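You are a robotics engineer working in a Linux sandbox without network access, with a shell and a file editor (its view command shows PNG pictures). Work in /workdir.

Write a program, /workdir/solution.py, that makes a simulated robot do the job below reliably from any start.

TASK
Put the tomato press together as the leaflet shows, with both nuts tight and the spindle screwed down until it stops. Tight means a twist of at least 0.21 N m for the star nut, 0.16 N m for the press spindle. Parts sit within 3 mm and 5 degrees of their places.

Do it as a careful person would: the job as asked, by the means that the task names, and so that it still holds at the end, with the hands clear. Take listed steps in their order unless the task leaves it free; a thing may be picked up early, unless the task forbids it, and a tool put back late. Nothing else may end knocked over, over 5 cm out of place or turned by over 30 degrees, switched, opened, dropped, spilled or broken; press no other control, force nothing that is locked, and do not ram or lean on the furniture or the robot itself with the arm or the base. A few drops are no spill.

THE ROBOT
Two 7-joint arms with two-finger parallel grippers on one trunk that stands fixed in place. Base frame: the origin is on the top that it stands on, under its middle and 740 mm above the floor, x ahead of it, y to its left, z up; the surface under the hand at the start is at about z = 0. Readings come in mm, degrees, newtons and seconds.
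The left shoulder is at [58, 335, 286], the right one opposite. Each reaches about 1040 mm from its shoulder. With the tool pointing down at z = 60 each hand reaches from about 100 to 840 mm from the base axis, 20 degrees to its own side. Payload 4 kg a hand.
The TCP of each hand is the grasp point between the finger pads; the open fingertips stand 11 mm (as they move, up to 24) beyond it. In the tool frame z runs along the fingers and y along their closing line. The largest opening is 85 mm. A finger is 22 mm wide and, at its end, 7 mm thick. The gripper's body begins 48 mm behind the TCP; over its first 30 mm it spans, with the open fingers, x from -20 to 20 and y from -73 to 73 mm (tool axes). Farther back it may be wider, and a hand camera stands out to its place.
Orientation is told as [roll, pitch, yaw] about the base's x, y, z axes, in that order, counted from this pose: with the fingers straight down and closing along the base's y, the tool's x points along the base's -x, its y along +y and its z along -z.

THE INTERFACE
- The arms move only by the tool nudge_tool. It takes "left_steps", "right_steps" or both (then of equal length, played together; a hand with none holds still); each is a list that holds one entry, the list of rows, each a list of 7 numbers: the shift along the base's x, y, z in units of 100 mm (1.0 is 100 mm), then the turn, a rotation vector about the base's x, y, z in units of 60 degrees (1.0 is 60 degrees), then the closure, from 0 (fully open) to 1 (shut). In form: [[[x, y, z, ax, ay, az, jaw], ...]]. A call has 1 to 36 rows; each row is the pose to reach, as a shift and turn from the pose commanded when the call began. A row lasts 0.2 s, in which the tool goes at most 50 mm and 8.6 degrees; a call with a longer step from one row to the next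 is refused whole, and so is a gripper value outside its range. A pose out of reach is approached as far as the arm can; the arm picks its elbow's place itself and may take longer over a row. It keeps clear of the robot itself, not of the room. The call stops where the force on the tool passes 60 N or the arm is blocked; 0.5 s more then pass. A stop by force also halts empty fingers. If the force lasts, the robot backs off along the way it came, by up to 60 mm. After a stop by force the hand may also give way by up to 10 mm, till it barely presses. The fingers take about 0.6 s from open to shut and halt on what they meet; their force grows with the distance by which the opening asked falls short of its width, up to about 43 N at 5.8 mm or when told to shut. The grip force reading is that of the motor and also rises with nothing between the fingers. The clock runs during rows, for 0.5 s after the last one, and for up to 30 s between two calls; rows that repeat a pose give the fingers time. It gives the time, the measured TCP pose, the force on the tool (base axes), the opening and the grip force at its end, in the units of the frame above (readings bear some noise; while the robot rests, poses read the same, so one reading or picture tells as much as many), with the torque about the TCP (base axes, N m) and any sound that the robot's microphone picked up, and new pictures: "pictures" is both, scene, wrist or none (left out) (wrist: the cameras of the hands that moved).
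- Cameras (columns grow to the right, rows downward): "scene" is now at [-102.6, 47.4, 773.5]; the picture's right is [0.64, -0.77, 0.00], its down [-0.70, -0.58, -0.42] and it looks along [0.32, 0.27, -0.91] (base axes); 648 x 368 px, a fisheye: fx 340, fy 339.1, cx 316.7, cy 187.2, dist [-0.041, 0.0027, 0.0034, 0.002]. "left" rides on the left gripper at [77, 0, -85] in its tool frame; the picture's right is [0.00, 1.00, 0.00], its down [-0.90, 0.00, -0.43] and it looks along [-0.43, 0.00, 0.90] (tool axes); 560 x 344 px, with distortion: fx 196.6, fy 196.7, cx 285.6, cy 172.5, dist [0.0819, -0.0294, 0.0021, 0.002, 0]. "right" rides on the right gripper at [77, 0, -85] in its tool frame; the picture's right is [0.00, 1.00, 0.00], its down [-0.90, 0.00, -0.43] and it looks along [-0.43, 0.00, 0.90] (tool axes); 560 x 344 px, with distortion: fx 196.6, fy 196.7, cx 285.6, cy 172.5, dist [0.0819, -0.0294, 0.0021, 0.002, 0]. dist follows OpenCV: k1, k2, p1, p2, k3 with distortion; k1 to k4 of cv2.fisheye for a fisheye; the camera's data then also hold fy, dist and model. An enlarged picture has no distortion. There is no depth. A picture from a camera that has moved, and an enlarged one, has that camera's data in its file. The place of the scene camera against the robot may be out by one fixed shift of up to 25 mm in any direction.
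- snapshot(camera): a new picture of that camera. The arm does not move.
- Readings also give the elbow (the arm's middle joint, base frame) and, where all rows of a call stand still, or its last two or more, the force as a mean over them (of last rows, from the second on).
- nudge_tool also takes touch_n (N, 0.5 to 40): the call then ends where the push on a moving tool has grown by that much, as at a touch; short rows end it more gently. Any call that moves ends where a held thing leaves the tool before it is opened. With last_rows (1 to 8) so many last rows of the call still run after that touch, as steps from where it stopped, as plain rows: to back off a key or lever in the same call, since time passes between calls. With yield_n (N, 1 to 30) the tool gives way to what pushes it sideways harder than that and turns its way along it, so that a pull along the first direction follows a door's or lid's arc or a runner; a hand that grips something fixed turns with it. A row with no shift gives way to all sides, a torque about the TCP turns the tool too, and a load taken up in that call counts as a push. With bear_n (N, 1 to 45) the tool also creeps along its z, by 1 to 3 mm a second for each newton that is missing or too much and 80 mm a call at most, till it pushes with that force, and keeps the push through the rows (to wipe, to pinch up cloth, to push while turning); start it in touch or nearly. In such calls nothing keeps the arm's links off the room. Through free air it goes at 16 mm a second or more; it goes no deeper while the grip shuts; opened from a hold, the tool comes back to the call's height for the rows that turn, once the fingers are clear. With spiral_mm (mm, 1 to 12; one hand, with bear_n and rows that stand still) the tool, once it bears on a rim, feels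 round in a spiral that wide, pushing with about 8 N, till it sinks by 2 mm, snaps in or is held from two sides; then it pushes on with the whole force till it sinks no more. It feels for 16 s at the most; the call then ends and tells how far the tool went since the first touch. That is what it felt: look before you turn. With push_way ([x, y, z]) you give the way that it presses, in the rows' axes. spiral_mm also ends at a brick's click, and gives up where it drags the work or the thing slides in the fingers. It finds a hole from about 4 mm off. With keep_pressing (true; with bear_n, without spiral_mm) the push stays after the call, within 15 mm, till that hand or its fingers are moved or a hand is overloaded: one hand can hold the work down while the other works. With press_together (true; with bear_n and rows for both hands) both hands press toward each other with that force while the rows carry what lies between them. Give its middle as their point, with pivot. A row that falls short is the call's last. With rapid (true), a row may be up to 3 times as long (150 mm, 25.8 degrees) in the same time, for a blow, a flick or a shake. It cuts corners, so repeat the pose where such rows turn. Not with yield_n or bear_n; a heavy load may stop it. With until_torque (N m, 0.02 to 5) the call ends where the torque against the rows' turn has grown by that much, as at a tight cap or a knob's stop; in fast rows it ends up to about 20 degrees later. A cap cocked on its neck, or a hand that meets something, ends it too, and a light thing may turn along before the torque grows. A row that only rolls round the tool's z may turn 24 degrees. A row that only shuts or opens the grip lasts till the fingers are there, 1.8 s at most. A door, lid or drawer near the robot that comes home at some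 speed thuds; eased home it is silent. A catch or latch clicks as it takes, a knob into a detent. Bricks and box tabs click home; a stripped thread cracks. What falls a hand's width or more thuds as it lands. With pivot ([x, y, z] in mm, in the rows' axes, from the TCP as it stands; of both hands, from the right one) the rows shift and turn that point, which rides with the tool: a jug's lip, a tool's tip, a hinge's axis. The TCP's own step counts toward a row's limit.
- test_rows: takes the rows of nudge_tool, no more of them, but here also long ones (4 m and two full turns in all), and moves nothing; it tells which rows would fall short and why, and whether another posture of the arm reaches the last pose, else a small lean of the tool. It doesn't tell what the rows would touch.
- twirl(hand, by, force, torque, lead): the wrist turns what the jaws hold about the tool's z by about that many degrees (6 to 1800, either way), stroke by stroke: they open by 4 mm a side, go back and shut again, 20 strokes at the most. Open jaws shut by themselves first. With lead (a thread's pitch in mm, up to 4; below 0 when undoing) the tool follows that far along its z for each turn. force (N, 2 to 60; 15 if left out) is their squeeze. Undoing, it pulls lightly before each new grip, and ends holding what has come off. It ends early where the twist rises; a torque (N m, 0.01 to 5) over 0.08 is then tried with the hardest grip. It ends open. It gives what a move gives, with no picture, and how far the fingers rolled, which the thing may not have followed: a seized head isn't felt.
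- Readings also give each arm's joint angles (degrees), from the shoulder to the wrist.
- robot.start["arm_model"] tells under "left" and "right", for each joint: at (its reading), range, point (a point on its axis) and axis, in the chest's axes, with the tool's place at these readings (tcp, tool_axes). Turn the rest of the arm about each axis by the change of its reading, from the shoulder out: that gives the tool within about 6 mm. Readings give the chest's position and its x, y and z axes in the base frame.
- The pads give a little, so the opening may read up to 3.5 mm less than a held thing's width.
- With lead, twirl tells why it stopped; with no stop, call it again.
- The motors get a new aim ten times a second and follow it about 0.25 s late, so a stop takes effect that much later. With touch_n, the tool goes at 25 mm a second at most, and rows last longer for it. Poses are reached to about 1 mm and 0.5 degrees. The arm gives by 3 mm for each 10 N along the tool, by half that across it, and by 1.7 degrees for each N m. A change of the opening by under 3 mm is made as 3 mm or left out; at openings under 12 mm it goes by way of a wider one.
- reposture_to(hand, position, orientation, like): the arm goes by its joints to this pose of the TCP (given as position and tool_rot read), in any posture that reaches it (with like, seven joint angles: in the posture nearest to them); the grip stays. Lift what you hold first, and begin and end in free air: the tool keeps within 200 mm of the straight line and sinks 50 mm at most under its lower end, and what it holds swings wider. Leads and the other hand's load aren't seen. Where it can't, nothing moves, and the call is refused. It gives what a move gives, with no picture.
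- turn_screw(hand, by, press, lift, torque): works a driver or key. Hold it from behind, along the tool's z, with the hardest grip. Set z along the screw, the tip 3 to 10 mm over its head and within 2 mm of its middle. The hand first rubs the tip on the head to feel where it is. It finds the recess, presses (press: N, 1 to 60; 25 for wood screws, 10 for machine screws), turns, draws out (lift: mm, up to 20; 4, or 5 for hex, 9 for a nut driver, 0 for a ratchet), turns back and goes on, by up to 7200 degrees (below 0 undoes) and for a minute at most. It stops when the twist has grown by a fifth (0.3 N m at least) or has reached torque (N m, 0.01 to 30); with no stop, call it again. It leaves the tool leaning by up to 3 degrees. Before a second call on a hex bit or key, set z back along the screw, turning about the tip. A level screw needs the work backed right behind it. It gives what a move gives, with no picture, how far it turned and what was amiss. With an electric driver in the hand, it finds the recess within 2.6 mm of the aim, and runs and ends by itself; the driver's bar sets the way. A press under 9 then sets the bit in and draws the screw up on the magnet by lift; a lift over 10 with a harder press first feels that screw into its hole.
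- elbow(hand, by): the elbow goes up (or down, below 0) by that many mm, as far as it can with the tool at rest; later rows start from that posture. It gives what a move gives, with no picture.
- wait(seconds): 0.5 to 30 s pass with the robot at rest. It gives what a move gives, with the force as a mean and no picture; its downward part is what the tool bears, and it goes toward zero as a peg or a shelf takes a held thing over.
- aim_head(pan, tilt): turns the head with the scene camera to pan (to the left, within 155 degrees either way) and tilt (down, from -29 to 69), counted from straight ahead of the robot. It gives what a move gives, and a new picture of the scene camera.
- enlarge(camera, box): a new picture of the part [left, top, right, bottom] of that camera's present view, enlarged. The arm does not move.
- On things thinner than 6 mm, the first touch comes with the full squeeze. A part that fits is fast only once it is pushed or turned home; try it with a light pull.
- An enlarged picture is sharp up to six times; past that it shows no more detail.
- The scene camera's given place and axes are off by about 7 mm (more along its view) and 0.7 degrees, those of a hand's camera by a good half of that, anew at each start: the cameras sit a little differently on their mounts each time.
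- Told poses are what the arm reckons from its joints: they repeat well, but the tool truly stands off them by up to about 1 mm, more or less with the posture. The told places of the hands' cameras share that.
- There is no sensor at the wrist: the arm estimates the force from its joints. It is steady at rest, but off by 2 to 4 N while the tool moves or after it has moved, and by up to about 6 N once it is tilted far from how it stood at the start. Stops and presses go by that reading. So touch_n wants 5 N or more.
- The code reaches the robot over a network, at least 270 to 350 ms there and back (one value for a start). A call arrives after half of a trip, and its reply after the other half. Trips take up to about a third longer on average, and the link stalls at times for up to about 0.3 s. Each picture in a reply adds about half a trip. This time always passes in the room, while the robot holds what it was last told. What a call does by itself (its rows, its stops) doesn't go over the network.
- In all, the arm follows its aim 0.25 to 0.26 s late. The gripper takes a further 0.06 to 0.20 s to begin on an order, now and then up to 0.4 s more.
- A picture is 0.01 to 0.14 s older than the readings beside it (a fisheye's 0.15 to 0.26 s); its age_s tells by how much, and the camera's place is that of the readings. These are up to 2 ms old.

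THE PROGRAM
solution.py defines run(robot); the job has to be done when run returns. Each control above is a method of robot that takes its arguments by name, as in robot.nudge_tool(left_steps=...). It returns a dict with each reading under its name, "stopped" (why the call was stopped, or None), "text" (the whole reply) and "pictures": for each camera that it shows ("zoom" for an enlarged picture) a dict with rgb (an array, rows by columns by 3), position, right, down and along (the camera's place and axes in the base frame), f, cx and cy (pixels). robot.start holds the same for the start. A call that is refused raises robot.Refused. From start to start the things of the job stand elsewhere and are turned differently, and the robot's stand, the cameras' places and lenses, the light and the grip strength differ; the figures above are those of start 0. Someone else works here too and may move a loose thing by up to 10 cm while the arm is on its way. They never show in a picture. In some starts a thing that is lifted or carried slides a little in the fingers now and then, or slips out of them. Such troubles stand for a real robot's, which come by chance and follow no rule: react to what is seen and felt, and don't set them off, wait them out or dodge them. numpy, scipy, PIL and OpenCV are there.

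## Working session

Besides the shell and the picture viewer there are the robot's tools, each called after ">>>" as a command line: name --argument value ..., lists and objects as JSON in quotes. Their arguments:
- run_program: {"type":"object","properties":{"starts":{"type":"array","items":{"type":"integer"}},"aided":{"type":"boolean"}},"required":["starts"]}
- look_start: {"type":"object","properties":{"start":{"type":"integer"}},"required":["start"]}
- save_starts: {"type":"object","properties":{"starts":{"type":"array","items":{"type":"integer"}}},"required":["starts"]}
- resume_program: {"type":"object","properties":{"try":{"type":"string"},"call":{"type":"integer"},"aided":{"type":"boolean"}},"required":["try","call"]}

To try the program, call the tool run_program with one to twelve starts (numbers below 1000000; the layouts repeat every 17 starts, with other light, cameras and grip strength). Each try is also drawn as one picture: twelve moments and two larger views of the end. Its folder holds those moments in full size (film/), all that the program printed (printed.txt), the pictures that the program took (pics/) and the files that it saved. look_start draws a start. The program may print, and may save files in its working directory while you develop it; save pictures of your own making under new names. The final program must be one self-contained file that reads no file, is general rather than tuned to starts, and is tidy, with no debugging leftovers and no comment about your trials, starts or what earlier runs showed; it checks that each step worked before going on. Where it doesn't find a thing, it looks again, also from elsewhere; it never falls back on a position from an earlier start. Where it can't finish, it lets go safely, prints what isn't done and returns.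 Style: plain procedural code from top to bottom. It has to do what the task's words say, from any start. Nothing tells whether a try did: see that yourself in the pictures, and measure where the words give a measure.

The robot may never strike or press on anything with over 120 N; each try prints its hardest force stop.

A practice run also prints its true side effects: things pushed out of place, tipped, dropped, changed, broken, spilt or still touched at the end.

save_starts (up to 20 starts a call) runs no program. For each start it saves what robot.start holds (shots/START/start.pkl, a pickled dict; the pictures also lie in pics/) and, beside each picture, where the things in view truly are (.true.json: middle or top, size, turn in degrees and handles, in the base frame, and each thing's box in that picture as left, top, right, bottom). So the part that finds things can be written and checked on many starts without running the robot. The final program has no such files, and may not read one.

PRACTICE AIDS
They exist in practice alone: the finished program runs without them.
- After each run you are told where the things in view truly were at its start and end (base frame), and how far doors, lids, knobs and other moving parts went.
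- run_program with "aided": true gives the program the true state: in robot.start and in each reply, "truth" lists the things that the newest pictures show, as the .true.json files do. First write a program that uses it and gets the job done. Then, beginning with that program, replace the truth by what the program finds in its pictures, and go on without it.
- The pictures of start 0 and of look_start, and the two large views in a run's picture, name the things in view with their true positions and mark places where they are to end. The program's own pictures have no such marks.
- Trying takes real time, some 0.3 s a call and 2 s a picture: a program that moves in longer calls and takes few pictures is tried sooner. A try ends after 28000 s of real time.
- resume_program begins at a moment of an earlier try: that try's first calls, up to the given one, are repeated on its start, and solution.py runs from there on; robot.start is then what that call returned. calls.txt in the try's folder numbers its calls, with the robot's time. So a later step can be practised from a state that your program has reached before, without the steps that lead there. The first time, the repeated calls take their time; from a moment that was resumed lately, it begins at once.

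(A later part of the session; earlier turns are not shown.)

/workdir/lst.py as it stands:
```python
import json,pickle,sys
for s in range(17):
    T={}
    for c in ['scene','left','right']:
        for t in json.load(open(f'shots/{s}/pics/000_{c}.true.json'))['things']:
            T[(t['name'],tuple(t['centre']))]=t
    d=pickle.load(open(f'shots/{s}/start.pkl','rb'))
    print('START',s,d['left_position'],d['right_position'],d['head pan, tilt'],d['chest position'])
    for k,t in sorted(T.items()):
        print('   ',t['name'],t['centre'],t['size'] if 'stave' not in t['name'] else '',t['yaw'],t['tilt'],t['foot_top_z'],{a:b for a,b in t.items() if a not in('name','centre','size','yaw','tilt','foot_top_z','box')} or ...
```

```bash
cd /workdir && cat src/f_move.py src/g_look.py
```

```text
# ---------------------------------------------------------------- room to move

def room_at(points, skip=(), most=30.0):
    """How far points are from the nearest thing on the table, up to the most."""
    flat = points.reshape(-1, 3).astype(np.float32)
    room = np.full(len(flat), most, np.float32)
    low, high = flat.min(0), flat.max(0)
    for thing in S['things']:
        shape, pose = SHAPES[thing['kind']], thing['pose']
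        corners = apply(pose, shape['corners'])
        first, last = corners.min(0) - most, corners.max(0) + most
        if any(thing is other for other in skip) or thing.get('hand') or (first > high).any() or (last < low).any():
            continue
        near = np.flatnonzero(flat[:, 2] < last[2])
        near = near[((flat[near] > first) & (flat[near] < last)).all(1)]
        local = apply(inv(pose).astype(np.float32), flat[near])
        for solid in shape['solids']:
            close = np.flatnonzero(np.square(local - solid['middle']).sum(1) < (solid['radius'] + most) ** 2)
            apart = (solid['normals'] @ local[close].T - solid['offsets'][:, None]).max(0)
            room[near[close]] = np.minimum(room[near[close]], apart)
    return room.reshape(points.shape[:-1])


def from_rod(points, a, b):
    """How far points are from the straight line between a and b."""
    along = (((points - a) * (b - a)).sum(-1) / np.square(b - a).sum(-1)).clip(0, 1)
    return np.linalg.norm(points - a - along[..., None] * (b - a), axis=-1)


def room_from_robot(points, hand, own_column=True):
    """How far points are from the arms' columns and the other arm."""
    other = 'left' if hand == 'right' else 'right'
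    tool, places, _ = forward(other, joints(other)[None])
    rods = [(places[0, 1], places[0, 3], 55), (places[0, 3], places[0, 5], 55), (places[0, 5], tool[0, :3, 3], 90)]
    rods += [(np.r_[arm_foot(h), 0], np.r_[arm_foot(h), 300], 47) for h in [other] + [hand] * own_column]
    low, high = points.reshape(-1, 3).min(0) - 130, points.reshape(-1, 3).max(0) + 130
    return np.min([np.full(points.shape[:-1], 99.0)]
                  + [from_rod(points, a, b) - radius for a, b, radius in rods
                     if (np.maximum(a, b) > low).all() and (np.minimum(a, b) < high).all()], 0)


def hand_room(hand, poses, opening, skip=()):
    """The least room around the hand at each of these poses."""
    points, needs = hand_points(int(round(opening)))
    points = apply(poses, points)
    room = np.minimum(room_at(points, skip), room_from_robot(points[:, ::3], hand).min(1)[:, None]) - needs
    return np.minimum(room.min(1), np.where(needs > 0, points[..., 2] - needs, 99).min(1))


@functools.cache
def thing_points(kind):
    return skin(SHAPES[kind]['solids'], 9)


def load_room(hand, thing, poses, skip=()):
    """The least room around a carried thing at each of these poses of it."""
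    points = apply(poses, thing_points(thing['kind']))
    return np.minimum(room_at(points, [thing, *skip]), room_from_robot(points, hand)).min(1)


def arm_room(hand, places):
    """The least room around the arm's links, for a stack of joint places."""
    parts = span(0, 1, 0.125)[:, None]
    links = [places[:, None, a] + parts * (places[:, None, b] - places[:, None, a]) for a, b in ((1, 3), (3, 5), (5, 6))]
    points = np.concatenate(links, 1)
    room = np.minimum(np.minimum(room_at(points, most=80), points[..., 2]), room_from_robot(points, hand, False))
    column = from_rod(links[2], np.r_[arm_foot(hand), 0], np.r_[arm_foot(hand), 300]) - 47
    return np.minimum(room.min(1), column.min(1)) - 50


# ---------------------------------------------------------------- travel

def to_polar(hand, poses):
    """Bearing and distance from the arm's foot, height, the fingers' lean (two parts) and the roll about them."""
    out = poses[..., :2, 3] - arm_foot(hand)
    bearing = heading(out)
    local = Rotation.from_rotvec(-bearing[..., None] * Z, degrees=True).as_matrix() @ poses[..., :3, :3]
    swing = unit(np.cross(-Z, local[..., 2])) * np.degrees(np.arccos(-local[..., 2, 2:].clip(-1, 1)))
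    upright = Rotation.from_rotvec(-swing, degrees=True).as_matrix() @ local
    return np.stack([bearing, np.linalg.norm(out, axis=-1), poses[..., 2, 3], swing[..., 0], swing[..., 1],
                     heading(upright[..., 0])], -1)


def from_polar(hand, polar):
    """The poses for a stack of such figures; at no roll the camera is on the outer side."""
    polar = np.array(polar, float)
    turns = [polar[:, :1] * Z, polar[:, 3:6] * [1, 1, 0], (polar[:, 5:] + 180) * Z]
    bearing, swing, roll = (Rotation.from_rotvec(t, degrees=True).as_matrix() for t in turns)
    poses = np.tile(np.eye(4), (len(polar), 1, 1))
    poses[:, :3, :3] = bearing @ swing @ roll @ DOWN[:3, :3]
    poses[:, :3, 3] = np.r_[arm_foot(hand), 0] + bearing[:, :, 0] * polar[:, 1:2] + polar[:, 2:3] * Z
    return poses


def postures(hand, poses):
    """Elbow-up joint angles for these poses, and what each costs; a pose out of reach costs 999."""
    polar = to_polar(hand, poses)
    q = np.tile([0.0, 30, 0, 90, 0, 60, 0], (len(poses), 1))
    q[:, 0], q[:, 6] = -SIDE[hand] * polar[:, 0], -SIDE[hand] * polar[:, 5].clip(-150, 150)
    q, miss, places = solve(hand, poses, q, 14)
    limits = np.array(S['arm'][hand]['range'])
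    spare = np.minimum(q - limits[:, 0], limits[:, 1] - q)
    cost = np.maximum(0, 1 - spare / [20, 20, 100, 30, 60, 20, 25]).sum(1) + np.maximum(0, 1 - arm_room(hand, places) / 25)
    return q, np.where((miss < 0.5) & (spare.min(1) > 4) & (arm_room(hand, places) > 4), cost, 999)


def route(hand, start, goal, height, spin):
    """Poses from the start up to the height, round the arm's foot and down to the goal, eased at each corner."""
    first, last = to_polar(hand, start), to_polar(hand, goal)
    last[5] += 360 * spin
    stops = [first, last] if height is None else [first, np.r_[first[:2], height, first[3:]], np.r_[last[:2], height, last[3:]], last]
    poses = []
    for a, b in zip(stops[:-1], stops[1:]):
        fine = from_polar(hand, a + span(0, 1, 0.025)[:, None] * (b - a))
        length = np.r_[0, np.cumsum(np.maximum(distance(fine[:-1], fine[1:]) / 44, angle(fine[:-1], fine[1:]) / 7.4))]
        if length[-1] > 0.005:
            steps = np.r_[0.4, np.ones(max(0, int(np.ceil(length[-1] - 1.25)))), 0.6, 0.25]
            parts = np.interp(np.cumsum(steps) / steps.sum() * length[-1], length, span(0, 1, 0.025))
            poses += list(from_polar(hand, a + parts[:, None] * (b - a)))
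    return np.array(poses or [goal])


def follows(hand, poses, q):
    """The joint angles after these poses if the arm can follow them from q, else None."""
    q, trail = q[None], []
    for pose in poses:
        q, miss, places = solve(hand, pose, q, 3)
        if miss[0] > 1.5:
            return None
        trail.append(places[0])
    return q[0] if arm_room(hand, np.array(trail)).min() > 0 else None


def way_room(hand, poses):
    """The least room around the hand and its load at each pose."""
    room = np.minimum(hand_room(hand, poses, max(gap(hand), 85 * (1 - S['jaw'][hand]))), poses[:, 2, 3] - 20)
    thing = S['held'][hand]
    if thing:
        lowest = apply(poses @ thing['grip'], SHAPES[thing['kind']]['corners'])[..., 2].min(1)
        room = np.min([room, load_room(hand, thing, poses @ thing['grip']), lowest], 0)
    return room


def find_route(hand, goal, then=()):
    """The shortest clear route to the goal from which the arm can go on through further poses, or None."""
    start = tool_pose(hand)
    top = max(start[2, 3], goal[2, 3])
    roll = to_polar(hand, goal)[5] - to_polar(hand, start)[5]
    routes = [route(hand, start, goal, height, spin) for spin in (-1, 0, 1) if abs(roll + 360 * spin) < 370
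              for height in [None, top] + [h for h in (130, 190, 260, 340, 420) if h > top + 20]]
    at_start, at_goal = way_room(hand, np.array([start, goal]))
    for poses in sorted(routes, key=len):
        gone = [0.25 * distance(poses, end) + 0.25 * angle(poses, end) for end in (start, goal)]
        needs = np.minimum(np.minimum(min(at_start, 6) - 2 + gone[0], min(at_goal, 6) - 2 + gone[1]), 16)
        if (way_room(hand, poses) >= needs).all() and follows(hand, [*poses, *then], joints(hand)) is not None:
            return poses
    return None


def travel(hand, goal, then=()):
    """Take the hand to the goal through free air. Returns whether it got there."""
    poses = find_route(hand, goal, then)
    if poses is None:
        unwind(hand, goal)
        poses = find_route(hand, goal, then)
    return poses is not None and not play(hand, poses) and distance(tool_pose(hand), goal) < 6


def unwind(hand, goal):
    """High over the table, bring the arm into the elbow-up posture that leads to the goal."""
    here, there = to_polar(hand, tool_pose(hand)), to_polar(hand, goal)
    high = from_polar(hand, [[here[0], np.clip(here[1], 330, 450), 450, 0, -15, roll] for roll in (here[5], there[5].clip(-140, 140))])
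    poses = find_route(hand, high[0])
    if poses is not None:
        play(hand, poses)
    if tool_pose(hand)[2, 3] > 300:
        orientation = Rotation.from_matrix(high[1, :3, :3] @ DOWN[:3, :3]).as_euler('xyz', degrees=True)
        try:
            command('reposture_to', hand=hand, position=high[1, :3, 3].tolist(), orientation=orientation.tolist(),
                    like=postures(hand, high[1:])[0][0].tolist())
        except S['robot'].Refused:
            pass


# ---------------------------------------------------------------- looking

def camera_pose(picture):
    pose = shift(*picture['position'])
    pose[:3, :3] = np.array([picture['right'], picture['down'], picture['along']]).T
    return pose


def make_view(hand, picture, opening):
    """A picture with its camera's place; 'open' marks the pixels that the hand leaves free."""
    tool = camera_pose(picture) @ inv(S['told'][hand])
    camera = tool @ S['camera'][hand]
    view = dict(eye=camera[:3, 3], axes=camera[:3, :3], f=picture['f'], centre=np.array([picture['cx'], picture['cy']]) - 0.5,
                tone=tones(picture['rgb']), tool=tool, hand=hand)
    view['rgb'] = picture['rgb']  #dev
    view['open'] = np.pad(np.ones(np.array(picture['rgb'].shape[:2]) - 4, np.uint8), 2)
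    if opening is not None:
        view['open'] &= ~covered(view, [(hand_solids(opening, 15)[:7] + [cuboid(0, 38, -24, 24, -100, -66)], tool)], 2)
    return view


def look(hand, points=None):
    """A view from the hand's camera, enlarged so far that it still holds these points."""
    lens = S['robot'].start['pictures'][hand]
    size = np.array(lens['rgb'].shape[1::-1])
    low, high = np.zeros(2), size
    if points is not None:
        local = apply(inv(tool_pose(hand) @ S['camera'][hand]), points)
        pixels = (1.03 * lens['f'] * local[:, :2] / np.maximum(local[:, 2:], 1) + [lens['cx'], lens['cy']]).clip(0, size)
        half = size / 2 * np.clip(((np.ptp(pixels, axis=0) + 8) / size).max(), 1 / 6, 1)
        middle = ((pixels.min(0) + pixels.max(0)) / 2).clip(half, size - half)
        low, high = middle - half, middle + half
    picture = S['robot'].enlarge(camera=hand, box=np.round(np.r_[low, high]).astype(int).tolist())['pictures']['zoom']
    keep(hand, picture)  #dev
    return make_view(hand, picture, gap(hand))


def true_camera(hand, picture):
    """Where the camera sits on the tool, from a picture of the open fingers."""
    view, marks = make_view(hand, picture, None), finger_marks()
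    shifts = grid(*[span(-14, 14, 0.9)] * 3)
    best = shifts[edge_scores(marks, view['tool'], shifts @ view['tool'][:3, :3].T, view, 3, 200)[0].argmax()]
    seen, support = fit(marks, view['tool'] @ shift(*best), [view], [2, 2, 2, 0.15, 0.15, 0.15], reaches=(1, 0.7, 0.5, 0.4))
    return inv(seen) @ view['tool'] @ S['camera'][hand], support
```

```bash
cd /workdir && cat src/h_find.py x1.py dev.py t21.py
```

```text
# ---------------------------------------------------------------- finding things

def things(*kinds):
    return [thing for thing in S['things'] if thing['kind'] in kinds]


def middle_of(thing):
    return apply(thing['pose'], SHAPES[thing['kind']]['middle'][None])[0]


def blocks_of(some):
    return [(SHAPES[thing['kind']]['solids'], thing['pose']) for thing in some]


def on_table(points, margin=0.0):
    local = apply(inv(things('room')[0]['pose']), points)
    return (local[..., 0] > margin) & (local[..., 0] < TABLE_DEPTH - margin) & (local[..., 1] < -margin)


def learn_table_tone(views):
    """The table's tone in each hand's camera, from the patch in front of the trunk."""
    patch = grid(span(80, 300, 10), span(-200, 450, 10), [0])
    for hand in {view['hand'] for view in views}:
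        seen = [lookup(view['tone'], project(view, patch[in_sight(view, patch)])[0]) for view in views if view['hand'] == hand]
        S['table'][hand] = np.median(np.vstack(seen), 0)


def sort_colours(view):
    """Give each pixel a colour by how its tone differs from the table's."""
    tone = cv2.GaussianBlur(view['tone'], (0, 0), 0.7) - S['table'][view['hand']].astype(np.float32)
    for reach in (0.05, 0.03):
        plain = (np.abs(tone[::3, ::3, 1:]).max(2) < reach) & (np.abs(tone[::3, ::3, 0]) < 0.7) & (view['open'][::3, ::3] > 0)
        if plain.mean() > 0.06:
            tone -= np.median(tone[::3, ::3][plain], 0)
    bright, red, yellow = np.moveaxis(tone, 2, 0)
    blue = red + yellow < -0.085
    view['colour'] = np.select([(red > 0.3) & (yellow < 0.5 * red - 0.08), (yellow > 0.175) & (red > 0.075), (yellow > 0.055) & (red > 0.06),
                                blue & (bright < -0.05), blue | (bright > 0.3), np.abs(red) + np.abs(yellow) < 0.085],
                               [RED, WOOD, BROWN, DARK, PALE, TABLE], OTHER).astype(np.uint8)


def match(kind, pose, shifts, views, step):
    """How well edges and colours bear out a thing at the pose, moved by each of the shifts, to within a step."""
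    shape, total, weight = SHAPES[kind], 0.0, 0.0
    for view in views:
        edges, shown = edge_scores(shape, pose, shifts, view, step / max(grain(view, apply(pose, shape['middle'][None])[0]), 0.1))
        total, weight = total + edges * colour_scores(shape, pose, shifts, view) * shown, weight + shown
    return total / (weight + 0.25)


def close_in(kind, pose, views, reach):
    """The best pose within reach of this one, moved and turned on the table."""
    middle = apply(pose, SHAPES[kind]['middle'][None])[0]
    shifts = grid(span(-reach, reach, reach / 4), span(-reach, reach, reach / 4), [0])
    turns = np.degrees(reach / SHAPES[kind]['radius']) * np.array([0, -0.3, 0.3, -0.6, 0.6, -1, 1])
    poses = [shift(*middle) @ turn(Z, a) @ shift(*-middle) @ pose for a in turns[:1 if looks_round(kind, pose) else 7]]
    scores = np.array([match(kind, turned, shifts, views, reach / 3) for turned in poses])
    best = np.unravel_index(scores.argmax(), scores.shape)
    return shift(*shifts[best[1]]) @ poses[best[0]], scores.max()


def looks_round(kind, pose):
    return kind in ('plate', 'block', 'hoop', 'holder', 'nut', 'spindle') and lean(pose) < 10


def sweep(kind, rests, places, views, step, tile):
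    """For each place on the table, the best of these resting poses and its score."""
    scores = np.zeros((len(rests), len(places[0])))
    tiles = np.floor(places[0][:, :2] / tile) @ [1, 1000]
    for part in (tiles == key for key in np.unique(tiles)):
        for n, rest in enumerate(rests):
            middle = places[n][part].mean(0)
            scores[n, part] = match(kind, shift(*middle) @ rest, places[n][part] - middle, views, step)
    best = scores.argmax(0)
    poses = np.array(rests)[best]
    poses[:, :3, 3] += np.array(places)[best, np.arange(len(best))]
    return poses, scores.max(0)


def find_room(views):
    """The table with the wall at its end and the railing along its front, from where its colour shows."""
    axis = np.arange(-1000, 1500, 5.0)
    cells = grid(axis, axis, [0])
    seen = np.zeros(len(cells), np.uint8)
    for view in views:
        pixels, depth = project(view, cells)
        seen |= (lookup(255 * ((view['colour'] == TABLE) & view['open']), pixels) == 255) & (depth > 100) & (depth < 1000)
    seen = cv2.morphologyEx(seen.reshape(len(axis), -1), cv2.MORPH_OPEN, np.ones((9, 9), np.uint8))
    labels = cv2.connectedComponents(seen)[1].ravel()
    cells = cells[labels == 1 + np.bincount(labels)[1:].argmax()]
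    across = {a: np.percentile(cells @ turn(Z, a)[:3, 0], [0.5, 99.5]) for a in span(-90, 45, 0.5)}
    a = min(across, key=lambda a: np.ptp(across[a]))
    pose = turn(Z, a) @ shift(across[a].mean() - TABLE_DEPTH / 2, np.percentile(cells @ turn(Z, a)[:3, 1], 99.7) + 5)
    return dict(kind='room', pose=fit(SHAPES['room'], pose, views, [10, 10, 0, 0, 0, 1], reaches=(20, 14, 8, 5, 3))[0])


def find_leaflets(views):
    room = things('room')[0]['pose']
    places = apply(room, grid(span(330, 700, 20), span(-2000, -200, 20), [0]))
    rests = [turn(Z, heading(room[:, 0]) + a) for a in span(-40, 40, 5)]
    poses, scores = sweep('leaflet', rests, [places] * len(rests), views, 18, 500)
    found = []
    for _ in range(2):
        pose, score = close_in('leaflet', close_in('leaflet', poses[scores.argmax()], views, 24)[0], views, 8)
        scores[distance(poses, pose) < 420] = 0
        log('leaflet', round(score, 2), pose[:2, 3], heading(pose[:, 0]))  #dev
        if score > 0.12:
            found.append(dict(kind='leaflet', pose=fit(SHAPES['leaflet'], pose, views, [4, 4, 0, 0, 0, 1], reaches=(6, 4, 3))[0]))
    return found
def run(robot):
    S.update(robot=robot,read=robot.start,arm=robot.start['arm_model'],chest=np.array(robot.start['chest position']),things=[],held=dict(left=None,right=None),jaw=dict(left=0.,right=0.))
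    S['told']={h:inv(tool_pose(h))@camera_pose(robot.start['pictures'][h]) for h in SIDE}; S['camera']=dict(S['told'])
    truth=robot.start['truth']; pickle.dump(truth,open('truth.pkl','wb'))
    for hand,looks in (('right',[(35,380,-10),(72,380,-5)]),('left',[(88,380,-20),(48,380,-25),(8,380,-15),(-35,360,-5),(-62,300,5)])):
        S['tag']='fingers'; p=robot.enlarge(camera=hand,box=[135,150,435,334])['pictures']['zoom']; keep(hand,p)
        S['camera'][hand],s=true_camera(hand,p); log(hand,s,(inv(S['told'][hand])@S['camera'][hand])[:3,3])
        aim_jaws(hand,0)
        play(hand,line(tool_pose(hand),shift(0,0,430-tool_pose(hand)[2,3])@tool_pose(hand),44))
        for az,r,ln in looks:
            T=from_polar(hand,[[az,r,430,0,ln,0]])[0]
            ok=travel(hand,T); log(ok,distance(T,tool_pose(hand)),joints(hand)); S['tag']='survey'; look(hand)
        if hand=='right':
            S['tag']='shut'; keep(hand,robot.enlarge(camera=hand,box=[135,150,435,334])['pictures']['zoom'])
            S['tag']='trunk'; look(hand,grid([-120,100],[-100,100],[0,200]))
            travel(hand,from_polar(hand,[[0,300,430,0,0,0]])[0])
    b=[t for t in (truth['things'] if isinstance(truth,dict) else truth) if t['name']=='press base'][0]
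    c=np.array(b['centre'][:2])+10.5*np.array([-np.sin(np.radians(b['yaw'])),np.cos(np.radians(b['yaw']))])
    p=to_polar(hand,shift(*c,0)@DOWN)
    travel(hand,from_polar(hand,[[p[0],p[1],430,0,0,0]])[0])
    for roll,lx in ((-135,0),(-45,0),(0,25),(0,-25),(45,0),(135,0)):
        T=from_polar(hand,[[p[0],p[1],30,lx,0,roll]])[0]@shift(0,0,-165)
        ok=travel(hand,T); log(ok,distance(T,tool_pose(hand)),joints(hand)); S['tag']='base'; look(hand,ring(105,30)+np.r_[c,0])
    print('done',S['read']['t'])
import json,pickle,glob,sys,time,os
for _f in sorted(glob.glob('/workdir/src/[a-y]_*.py')): exec(compile(open(_f).read(),_f,'exec'))
np.set_printoptions(precision=2,suppress=True,linewidth=170)
MOUNT=np.eye(4); MOUNT[:3,:3]=np.array([[0,1,0],[-.9028,0,-.43],[-.43,0,.9028]]).T; MOUNT[:3,3]=77,0,-85
def rawview(p,rgb,fix=np.eye(4),opening=85.2):
    cam=np.eye(4); cam[:3,:3]=np.array([p['right'],p['down'],p['along']]).T; cam[:3,3]=p['position']
    c=cam@fix
    v=dict(told=cam,eye=c[:3,3],axes=c[:3,:3],f=p['f'],centre=np.array([p['cx'],p['cy']])-.5,tone=tones(rgb),rgb=rgb)
    v['open']=np.pad(np.ones((340,556),np.uint8),2)
    if opening is not None: v['open']&=~covered(v,[(hand_solids(opening)[:7],c@inv(MOUNT))],3)
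    return v
def loadview(f,fix=np.eye(4),opening=85.2):
    return rawview(json.load(open(f[:-4]+'.json')),cv2.imread(f)[...,::-1].copy(),fix,opening)
def setfix(v,fix):
    c=v['told']@fix; v['eye']=c[:3,3]; v['axes']=c[:3,:3]
def overlay(v,items,sc=2,others=(),gamma=1):
    im=cv2.resize((255*(v['rgb'][...,::-1]/255.)**gamma).astype('u1'),None,fx=sc,fy=sc,interpolation=cv2.INTER_CUBIC)
    for n,(sh,pose) in enumerate(items):
        i=shown_edges(sh,pose,v,others); i=i[in_sight(v,apply(pose,sh['points'][i]))] if len(i) else i; px=project(v,apply(pose,sh['points'][i]))[0]
        for p in (px+.5)*sc-.5: cv2.circle(im,(int(round(p[0])),int(round(p[1]))),1,[(0,255,0),(255,255,0),(255,0,255),(0,255,255)][n%4],-1)
    return im
def sheet(ims,cols,f='/workdir/pics/a.png'):
    H=max(i.shape[0] for i in ims);W=max(i.shape[1] for i in ims)
    M=np.zeros(((len(ims)+cols-1)//cols*H,cols*W,3),np.uint8)
    for k,i in enumerate(ims): M[k//cols*H:k//cols*H+i.shape[0],k%cols*W:k%cols*W+i.shape[1]]=i
    cv2.imwrite(f,M)
def plane(v,o,a,b,ur,vr,s,gs=10,gamma=1):
    U,V=np.meshgrid(np.arange(ur[0],ur[1],1/s),np.arange(vr[0],vr[1],1/s))
    im=lookup(v['rgb'][...,::-1].copy(),project(v,np.array(o)+U[...,None]*np.array(a)+V[...,None]*np.array(b))[0])
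    im=(255*(im/255.)**gamma).astype('u1'); g=im.copy()
    for x in range(-600,600,gs):
        cv2.line(g,(int((x-ur[0])*s),0),(int((x-ur[0])*s),5000),(0,255,255),1);cv2.line(g,(0,int((x-vr[0])*s)),(5000,int((x-vr[0])*s)),(0,255,255),1)
    im=cv2.addWeighted(im,.75,g,.25,0)
    for x in range(-600,600,gs):
        cv2.putText(im,str(x),(int((x-ur[0])*s)-8,10),0,.33,(255,255,0));cv2.putText(im,str(x),(0,int((x-vr[0])*s)+3),0,.33,(255,255,0))
    return im
from scipy.optimize import least_squares
import builtins
def parfit(build,par,free,views,fixes=None,reaches=(4,3,2,1.5,1,.7,.7),verbose=True):
    """build(par)->[(shape,pose)]; fixes: name->list of views whose hand-eye twist is par[name+i]"""
    G=globals(); par=dict(par)
    def setcams(p):
        for n,vs in (fixes or {}).items():
            for v in vs: setfix(v,twist(np.array([p[n+str(i)] for i in range(6)])*np.repeat([1,np.pi/180],3)))
    for reach in reaches:
        rec=[]; G['round']=lambda x:(rec.append(builtins.round(x)),rec[-1])[1]
        items=build(par); setcams(par); obs=[]
        for v in views:
            for n,(sh,pose) in enumerate(items):
                if 'only' in v and n not in v['only']: continue
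                i=shown_edges(sh,pose,v,[(s['solids'],q) for m,(s,q) in enumerate(items) if m!=n and 'only' not in v])
                if len(i): i=i[in_sight(v,apply(pose,sh['points'][i]))]
                if len(i)<3: continue
                px,nm,off,cl,dp=find_edges(v,apply(pose,sh['points'][i]),sh['along'][i]@pose[:3,:3].T,reach)
                obs.append((v,n,i,px+nm*off[:,None],nm,np.sqrt(cl)*dp/v['f']))
        def res(x):
            p=dict(par,**dict(zip(free,x))); it=iter(rec); G['round']=lambda x:next(it)
            items=build(p); setcams(p)
            return np.concatenate([((project(v,apply(items[n][1],items[n][0]['points'][i]))[0]-px)*nm).sum(1)*w for v,n,i,px,nm,w in obs]+[(x-x0)*.05])
        x0=np.array([par[k] for k in free],float)
        r=least_squares(res,x0,loss='cauchy',f_scale=reach/5,max_nfev=6,diff_step=None)
        par.update(zip(free,r.x)); del G['round']
    setcams(par)
    if verbose: print('med',np.median(np.abs(r.fun)).round(3),{k:float(np.round(par[k],2)) for k in free})
    return par
def mount(start,hand):
    d=pickle.load(open(f'/workdir/shots/{start}/start.pkl','rb')); S['read']=d; p=d['pictures'][hand]
    return inv(tool_pose(hand))@rawview(p,p['rgb'])['told']
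def six(p,n): return twist(np.array([p[n+str(i)] for i in range(6)])*np.repeat([1,np.pi/180],3))
def fingers(p):
    L=[]
    for s in (1,-1):
        m=np.array([1,s,1])
        for pts in ([[11,p['yi'],6],[11,p['yi'],p['zb']],[11,p['yo'],p['zb']],[11,p['yo'],p['zt']],[11,p['yi'],p['zt']]],
                    [[-11,p['fy'],6],[-11,p['fy'],-20]],[[7,p['fy'],p['zf']],[-6,p['fy'],p['zf']]],
                    [[11,0,p['mv']],[11,p['m1'],p['mz']],[11,p['m2'],p['mz']],[11,p['m2'],p['mz']-2.5]]):
            L.append((np.array(pts)*m,X))
        L.append((closed(ring(p['hr'],0,8))[:,[2,0,1]]+[11,s*p['hy'],p['hz']],X))
    return make_shape([cuboid(-1,1,-1,1,-200,-199,'dark','')],L,1.5)
def records(run):
    out=[]; f=open(f'/workdir/runs/{run}/views.pkl','rb')
    while True:
        try: out.append(pickle.load(f))
        except EOFError: return out
def setup(start):
    d=pickle.load(open(f'/workdir/shots/{start%17}/start.pkl','rb'))
    S.update(read=dict(d),arm=d['arm_model'],chest=np.array(d['chest position']),things=[],held=dict(left=None,right=None),jaw=dict(left=0.,right=0.),told={},camera={})
def view_of(p,hand=True):
    S.setdefault('told',{})[p['hand']]=p['told']; S.setdefault('camera',{})[p['hand']]=p['camera']
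    v=make_view(p['hand'],dict(p,rgb=cv2.imdecode(p['rgb'],1)),p['gap'] if hand else None); v['told']=camera_pose(p); return v
def truth(start):
    T={}
    for c in ['scene','left','right']:
        for t in json.load(open(f'/workdir/shots/{start%17}/pics/000_{c}.true.json'))['things']: T[(t['name'],tuple(t['centre']))]=t
    return list(T.values())
def log(*a): print(*a)
from dev import *
ims=[]
for s in range(9):
    setup(s); S['table']={}; V=[view_of(p) for p in records(f'009_start{s}') if p['tag']=='survey']
    t=time.time(); learn_table_tone(V); [sort_colours(v) for v in V]; S['things']=[find_room(V)]; t1=time.time(); S['things']+=find_leaflets(V)
    r=S['things'][0]['pose']; print(s,r[:2,3],heading(r[:,0]).round(1),round(t1-t,1),round(time.time()-t1,1))
    if s in (0,1,4,6):
        ims+=[overlay(V[k],[(SHAPES[t['kind']],t['pose']) for t in S['things']],.8) for k in (0,3,5)]
        pal=np.zeros((256,3),'u1'); pal[[1,2,4,8,16,32,64]]=[(90,90,90),(0,220,255),(0,90,150),(0,0,255),(160,0,0),(255,255,255),(0,120,0)]
        ims.append(cv2.resize(pal[V[5]['colour']]*V[5]['open'][...,None],None,fx=.8,fy=.8,interpolation=cv2.INTER_NEAREST))
sheet(ims,4)
```

View /workdir/start0/pics/000_scene.png

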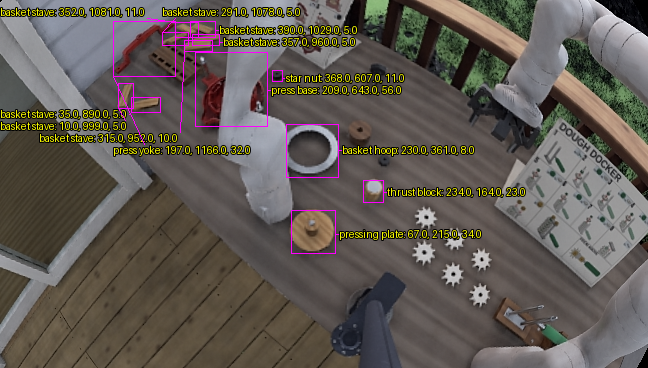

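```bash
cd /workdir && python3 lst.py | cut -c1-420 | head -80; ls pics; nproc; free -g
```

```text
START 0 [470.1, 618.9, 288.6] [376.4, 8.8, 268.5] [39.5, 65.2] [-0.1, 0.1, 285.8]
    basket hoop [230.0, 361.0, 8.0] [148.0, 148.0, 16.0] -96.0 0 [0.0, 17.0] 
    basket stave [10.0, 999.0, 5.0]  133.0 90 [0.0, 10.0] 
    basket stave [35.0, 890.0, 5.0]  -133.0 90 [0.0, 10.0] 
    basket stave [291.0, 1078.0, 5.0]  65.0 90 [0.0, 10.0] 
    basket stave [315.0, 952.0, 10.0]  -141.0 90 [0.0, 20.0] 
    basket stave [352.0, 1081.0, 11.0]  0.0 90 [0.0, 21.0] 
    basket stave [357.0, 960.0, 5.0]  -132.0 90 [0.0, 10.0] 
    basket stave [384.0, 699.0, 50.0]  117.0 0 [0.0, 100.0] 
    basket stave [390.0, 1029.0, 5.0]  7.0 90 [0.0, 10.0] 
    basket stave [393.0, 845.0, 5.0]  146.0 90 [0.0, 10.0] 
    basket stave [434.0, 787.0, 5.0]  21.0 90 [0.0, 10.0] 
    press base [209.0, 643.0, 56.0] [302.0, 204.0, 112.0] -95.0 0 [0.0, 112.0] 
    press yoke [197.0, 1166.0, 32.0] [300.0, 30.0, 64.0] 6.0 0 [0.0, 64.0] 
    pressing plate [67.0, 215.0, 34.0] [101.0, 101.0, 68.0] 88.0 0 [0.0, 68.0] 
    star nut [368.0, 607.0, 11.0] [30.0, 30.0, 22.0] 131.0 0 [0.0, 22.0] 
    thrust block [234.0, 164.0, 23.0] [40.0, 40.0, 45.0] 86.0 0 [0.0, 45.0] 
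START 1 [421.3, 468.8, 341.0] [375.6, 22.5, 337.6] [44.3, 68.4] [-0.0, -0.0, 286.0]
    basket hoop [187.0, 147.0, 8.0] [148.0, 148.0, 16.0] -137.0 0 [0.0, 17.0] 
    basket stave [346.0, 504.0, 5.0]  23.0 90 [0.0, 10.0] 
    basket stave [479.0, 619.0, 5.0]  123.0 90 [0.0, 10.0] 
    basket stave [522.0, 233.0, 5.0]  127.0 90 [0.0, 10.0] 
    basket stave [573.0, 428.0, 50.0]  -70.0 0 [0.0, 100.0] 
    basket stave [675.0, 524.0, 50.0]  -98.0 0 [0.0, 100.0] 
    basket stave [702.0, 701.0, 5.0]  -124.0 90 [0.0, 10.0] 
    basket stave [706.0, 415.0, 5.0]  -94.0 90 [0.0, 10.0] 
    basket stave [716.0, 390.0, 14.0]  168.0 80 [-1.0, 28.0] 
    basket stave [746.0, 450.0, 5.0]  89.0 90 [0.0, 10.0] 
    basket stave [766.0, 370.0, 5.0]  -11.0 90 [0.0, 10.0] 
    press base [393.0, 300.0, 56.0] [302.0, 204.0, 112.0] -135.0 0 [0.0, 112.0] 
    press yoke [654.0, 435.0, 32.0] [300.0, 30.0, 64.0] -135.0 0 [0.0, 64.0] 
    pressing plate [-77.0, 125.0, 34.0] [101.0, 101.0, 68.0] -62.0 0 [0.0, 68.0] 
    star nut [100.0, -8.0, 11.0] [30.0, 30.0, 22.0] 48.0 0 [0.0, 22.0] 
    thrust block [192.0, -138.0, 23.0] [40.0, 40.0, 45.0] 167.0 0 [0.0, 45.0] 
START 2 [434.0, 572.3, 295.5] [371.3, 62.4, 257.8] [18.8, 68.8] [0.1, -0.0, 285.9]
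    basket hoop [100.0, 167.0, 8.0] [148.0, 148.0, 16.0] -144.0 0 [0.0, 17.0] 
    basket stave [304.0, 619.0, 5.0]  -92.0 90 [0.0, 10.0] 
    basket stave [340.0, 707.0, 50.0]  -98.0 0 [0.0, 100.0] 
    basket stave [370.0, 559.0, 5.0]  -69.0 90 [0.0, 10.0] 
    basket stave [437.0, 770.0, 5.0]  86.0 90 [0.0, 10.0] 
    basket stave [501.0, 447.0, 21.0]  -123.0 70 [-1.0, 44.0] 
    basket stave [598.0, 362.0, 5.0]  56.0 90 [0.0, 10.0] 
    basket stave [614.0, 721.0, 5.0]  -178.0 90 [0.0, 10.0] 
    basket stave [685.0, 605.0, 5.0]  -168.0 90 [0.0, 10.0] 
    basket stave [720.0, 313.0, 5.0]  -140.0 90 [0.0, 10.0] 
    basket stave [774.0, 434.0, 5.0]  126.0 90 [0.0, 10.0] 
    press base [322.0, 300.0, 56.0] [302.0, 204.0, 112.0] -135.0 0 [0.0, 112.0] 
    press yoke [583.0, 435.0, 32.0] [300.0, 30.0, 64.0] -135.0 0 [0.0, 64.0] 
    pressing plate [-133.0, 194.0, 34.0] [101.0, 101.0, 68.0] 53.0 0 [0.0, 68.0] 
    star nut [480.0, 193.0, 11.0] [30.0, 30.0, 22.0] -38.0 0 [0.0, 22.0] 
    thrust block [48.0, -111.0, 23.0] [40.0, 40.0, 45.0] -86.0 0 [0.0, 45.0] 
START 3 [442.8, 579.3, 330.3] [374.5, 37.3, 302.3] [37.2, 68.8] [0.1, 0.0, 285.7]
    basket hoop [186.0, 73.0, 8.0] [148.0, 148.0, 16.0] -134.0 0 [0.0, 17.0] 
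    basket stave [352.0, 494.0, 5.0]  165.0 90 [0.0, 10.0] 
    basket stave [414.0, 568.0, 50.0]  70.0 0 [0.0, 100.0] 
    basket stave [417.0, 697.0, 5.0]  -44.0 90 [0.0, 10.0] 
    basket stave [513.0, 387.0, 31.0]  149.0 90 [26.0, 36.0] 
    basket stave [566.0, 610.0, 5.0]  111.0 90 [0.0, 10.0] 
    basket stave [580.0, 199.0, 5.0]  -57.0 90 [0.0, 10.0] 
    basket stave [604.0, 400.0, 5.0]  -66.0 90 [0.0, 10.0] 
    basket stave [709.0, 642.0, 5.0]  32.0 90 [0.0, 10.0] 
    basket stave [726.0, 264.0, 5.0]  -152.0 90 [0.0, 10.0] 
    basket stave [800.0, 574.0, 5.0]  150.0 90 [0.0, 10.0] 
    press base [393.0, 229.0, 56.0] [302.0, 204.0, 112.0] -135.0 0 [0.0, 112.0] 
    press yoke [654.0, 364.0, 32.0] [300.0, 30.0, 64.0] -135.0 0 [0.0, 64.0] 
    pressing plate [65.0, -150.0, 34.0] [101.0, 101.0, 68.0] -37.0 0 [0.0, 68.0] 
    star nut [477.0, 104.0, 11.0] [30.0, 30.0, 22.0] -161.0 0 [0.0, 22.0] 
    thrust block [390.0, 30.0, 23.0] [40.0, 40.0, 45.0] 33.0 0 [0.0, 45.0] 
START 4 [422.0, 623.4, 308.9] [373.1, 51.6, 260.7] [40.4, 61.0] [-0.1, -0.1, 285.8]
    basket hoop [-96.0, 142.0, 8.0] [148.0, 148.0, 16.0] -48.0 0 [0.0, 17.0] 
    basket stave [50.0, 437.0, 5.0]  84.0 90 [0.0, 10.0] 
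    basket stave [225.0, 513.0, 50.0]  77.0 0 [0.0, 100.0] 
    basket stave [234.0, 395.0, 5.0]  -112.0 90 [0.0, 10.0] 
    basket stave [318.0, 481.0, 5.0]  123.0 90 [0.0, 10.0] 
    basket stave [342.0, 566.0, 5.0]  161.0 90 [0.0, 10.0] 
    basket stave [419.0, 399.0, 30.0]  -141.0 71 [8.0, 52.0] 
    basket stave [430.0, 328.0, 5.0]  137.0 90 [0.0, 10.0] 
    basket stave [532.0, 645.0, 5.0]  108.0 90 [0.0, 10.0] 
    basket stave [571.0, 487.0, 5.0]  128.0 90 [0.0, 10.0] 
    basket stave [604.0, 236.0, 5.0]  -166.0 90 [0.0, 10.0] 
a.png
b.png
m0.png
m1.png
m2.png
2
               total        used        free      shared  buff/cache   available
Mem:               3           0           3           0           0           3
Swap:              0           0           0Exception ignored on flushing sys.stdout:
BrokenPipeError: [Errno 32] Broken pipe
```

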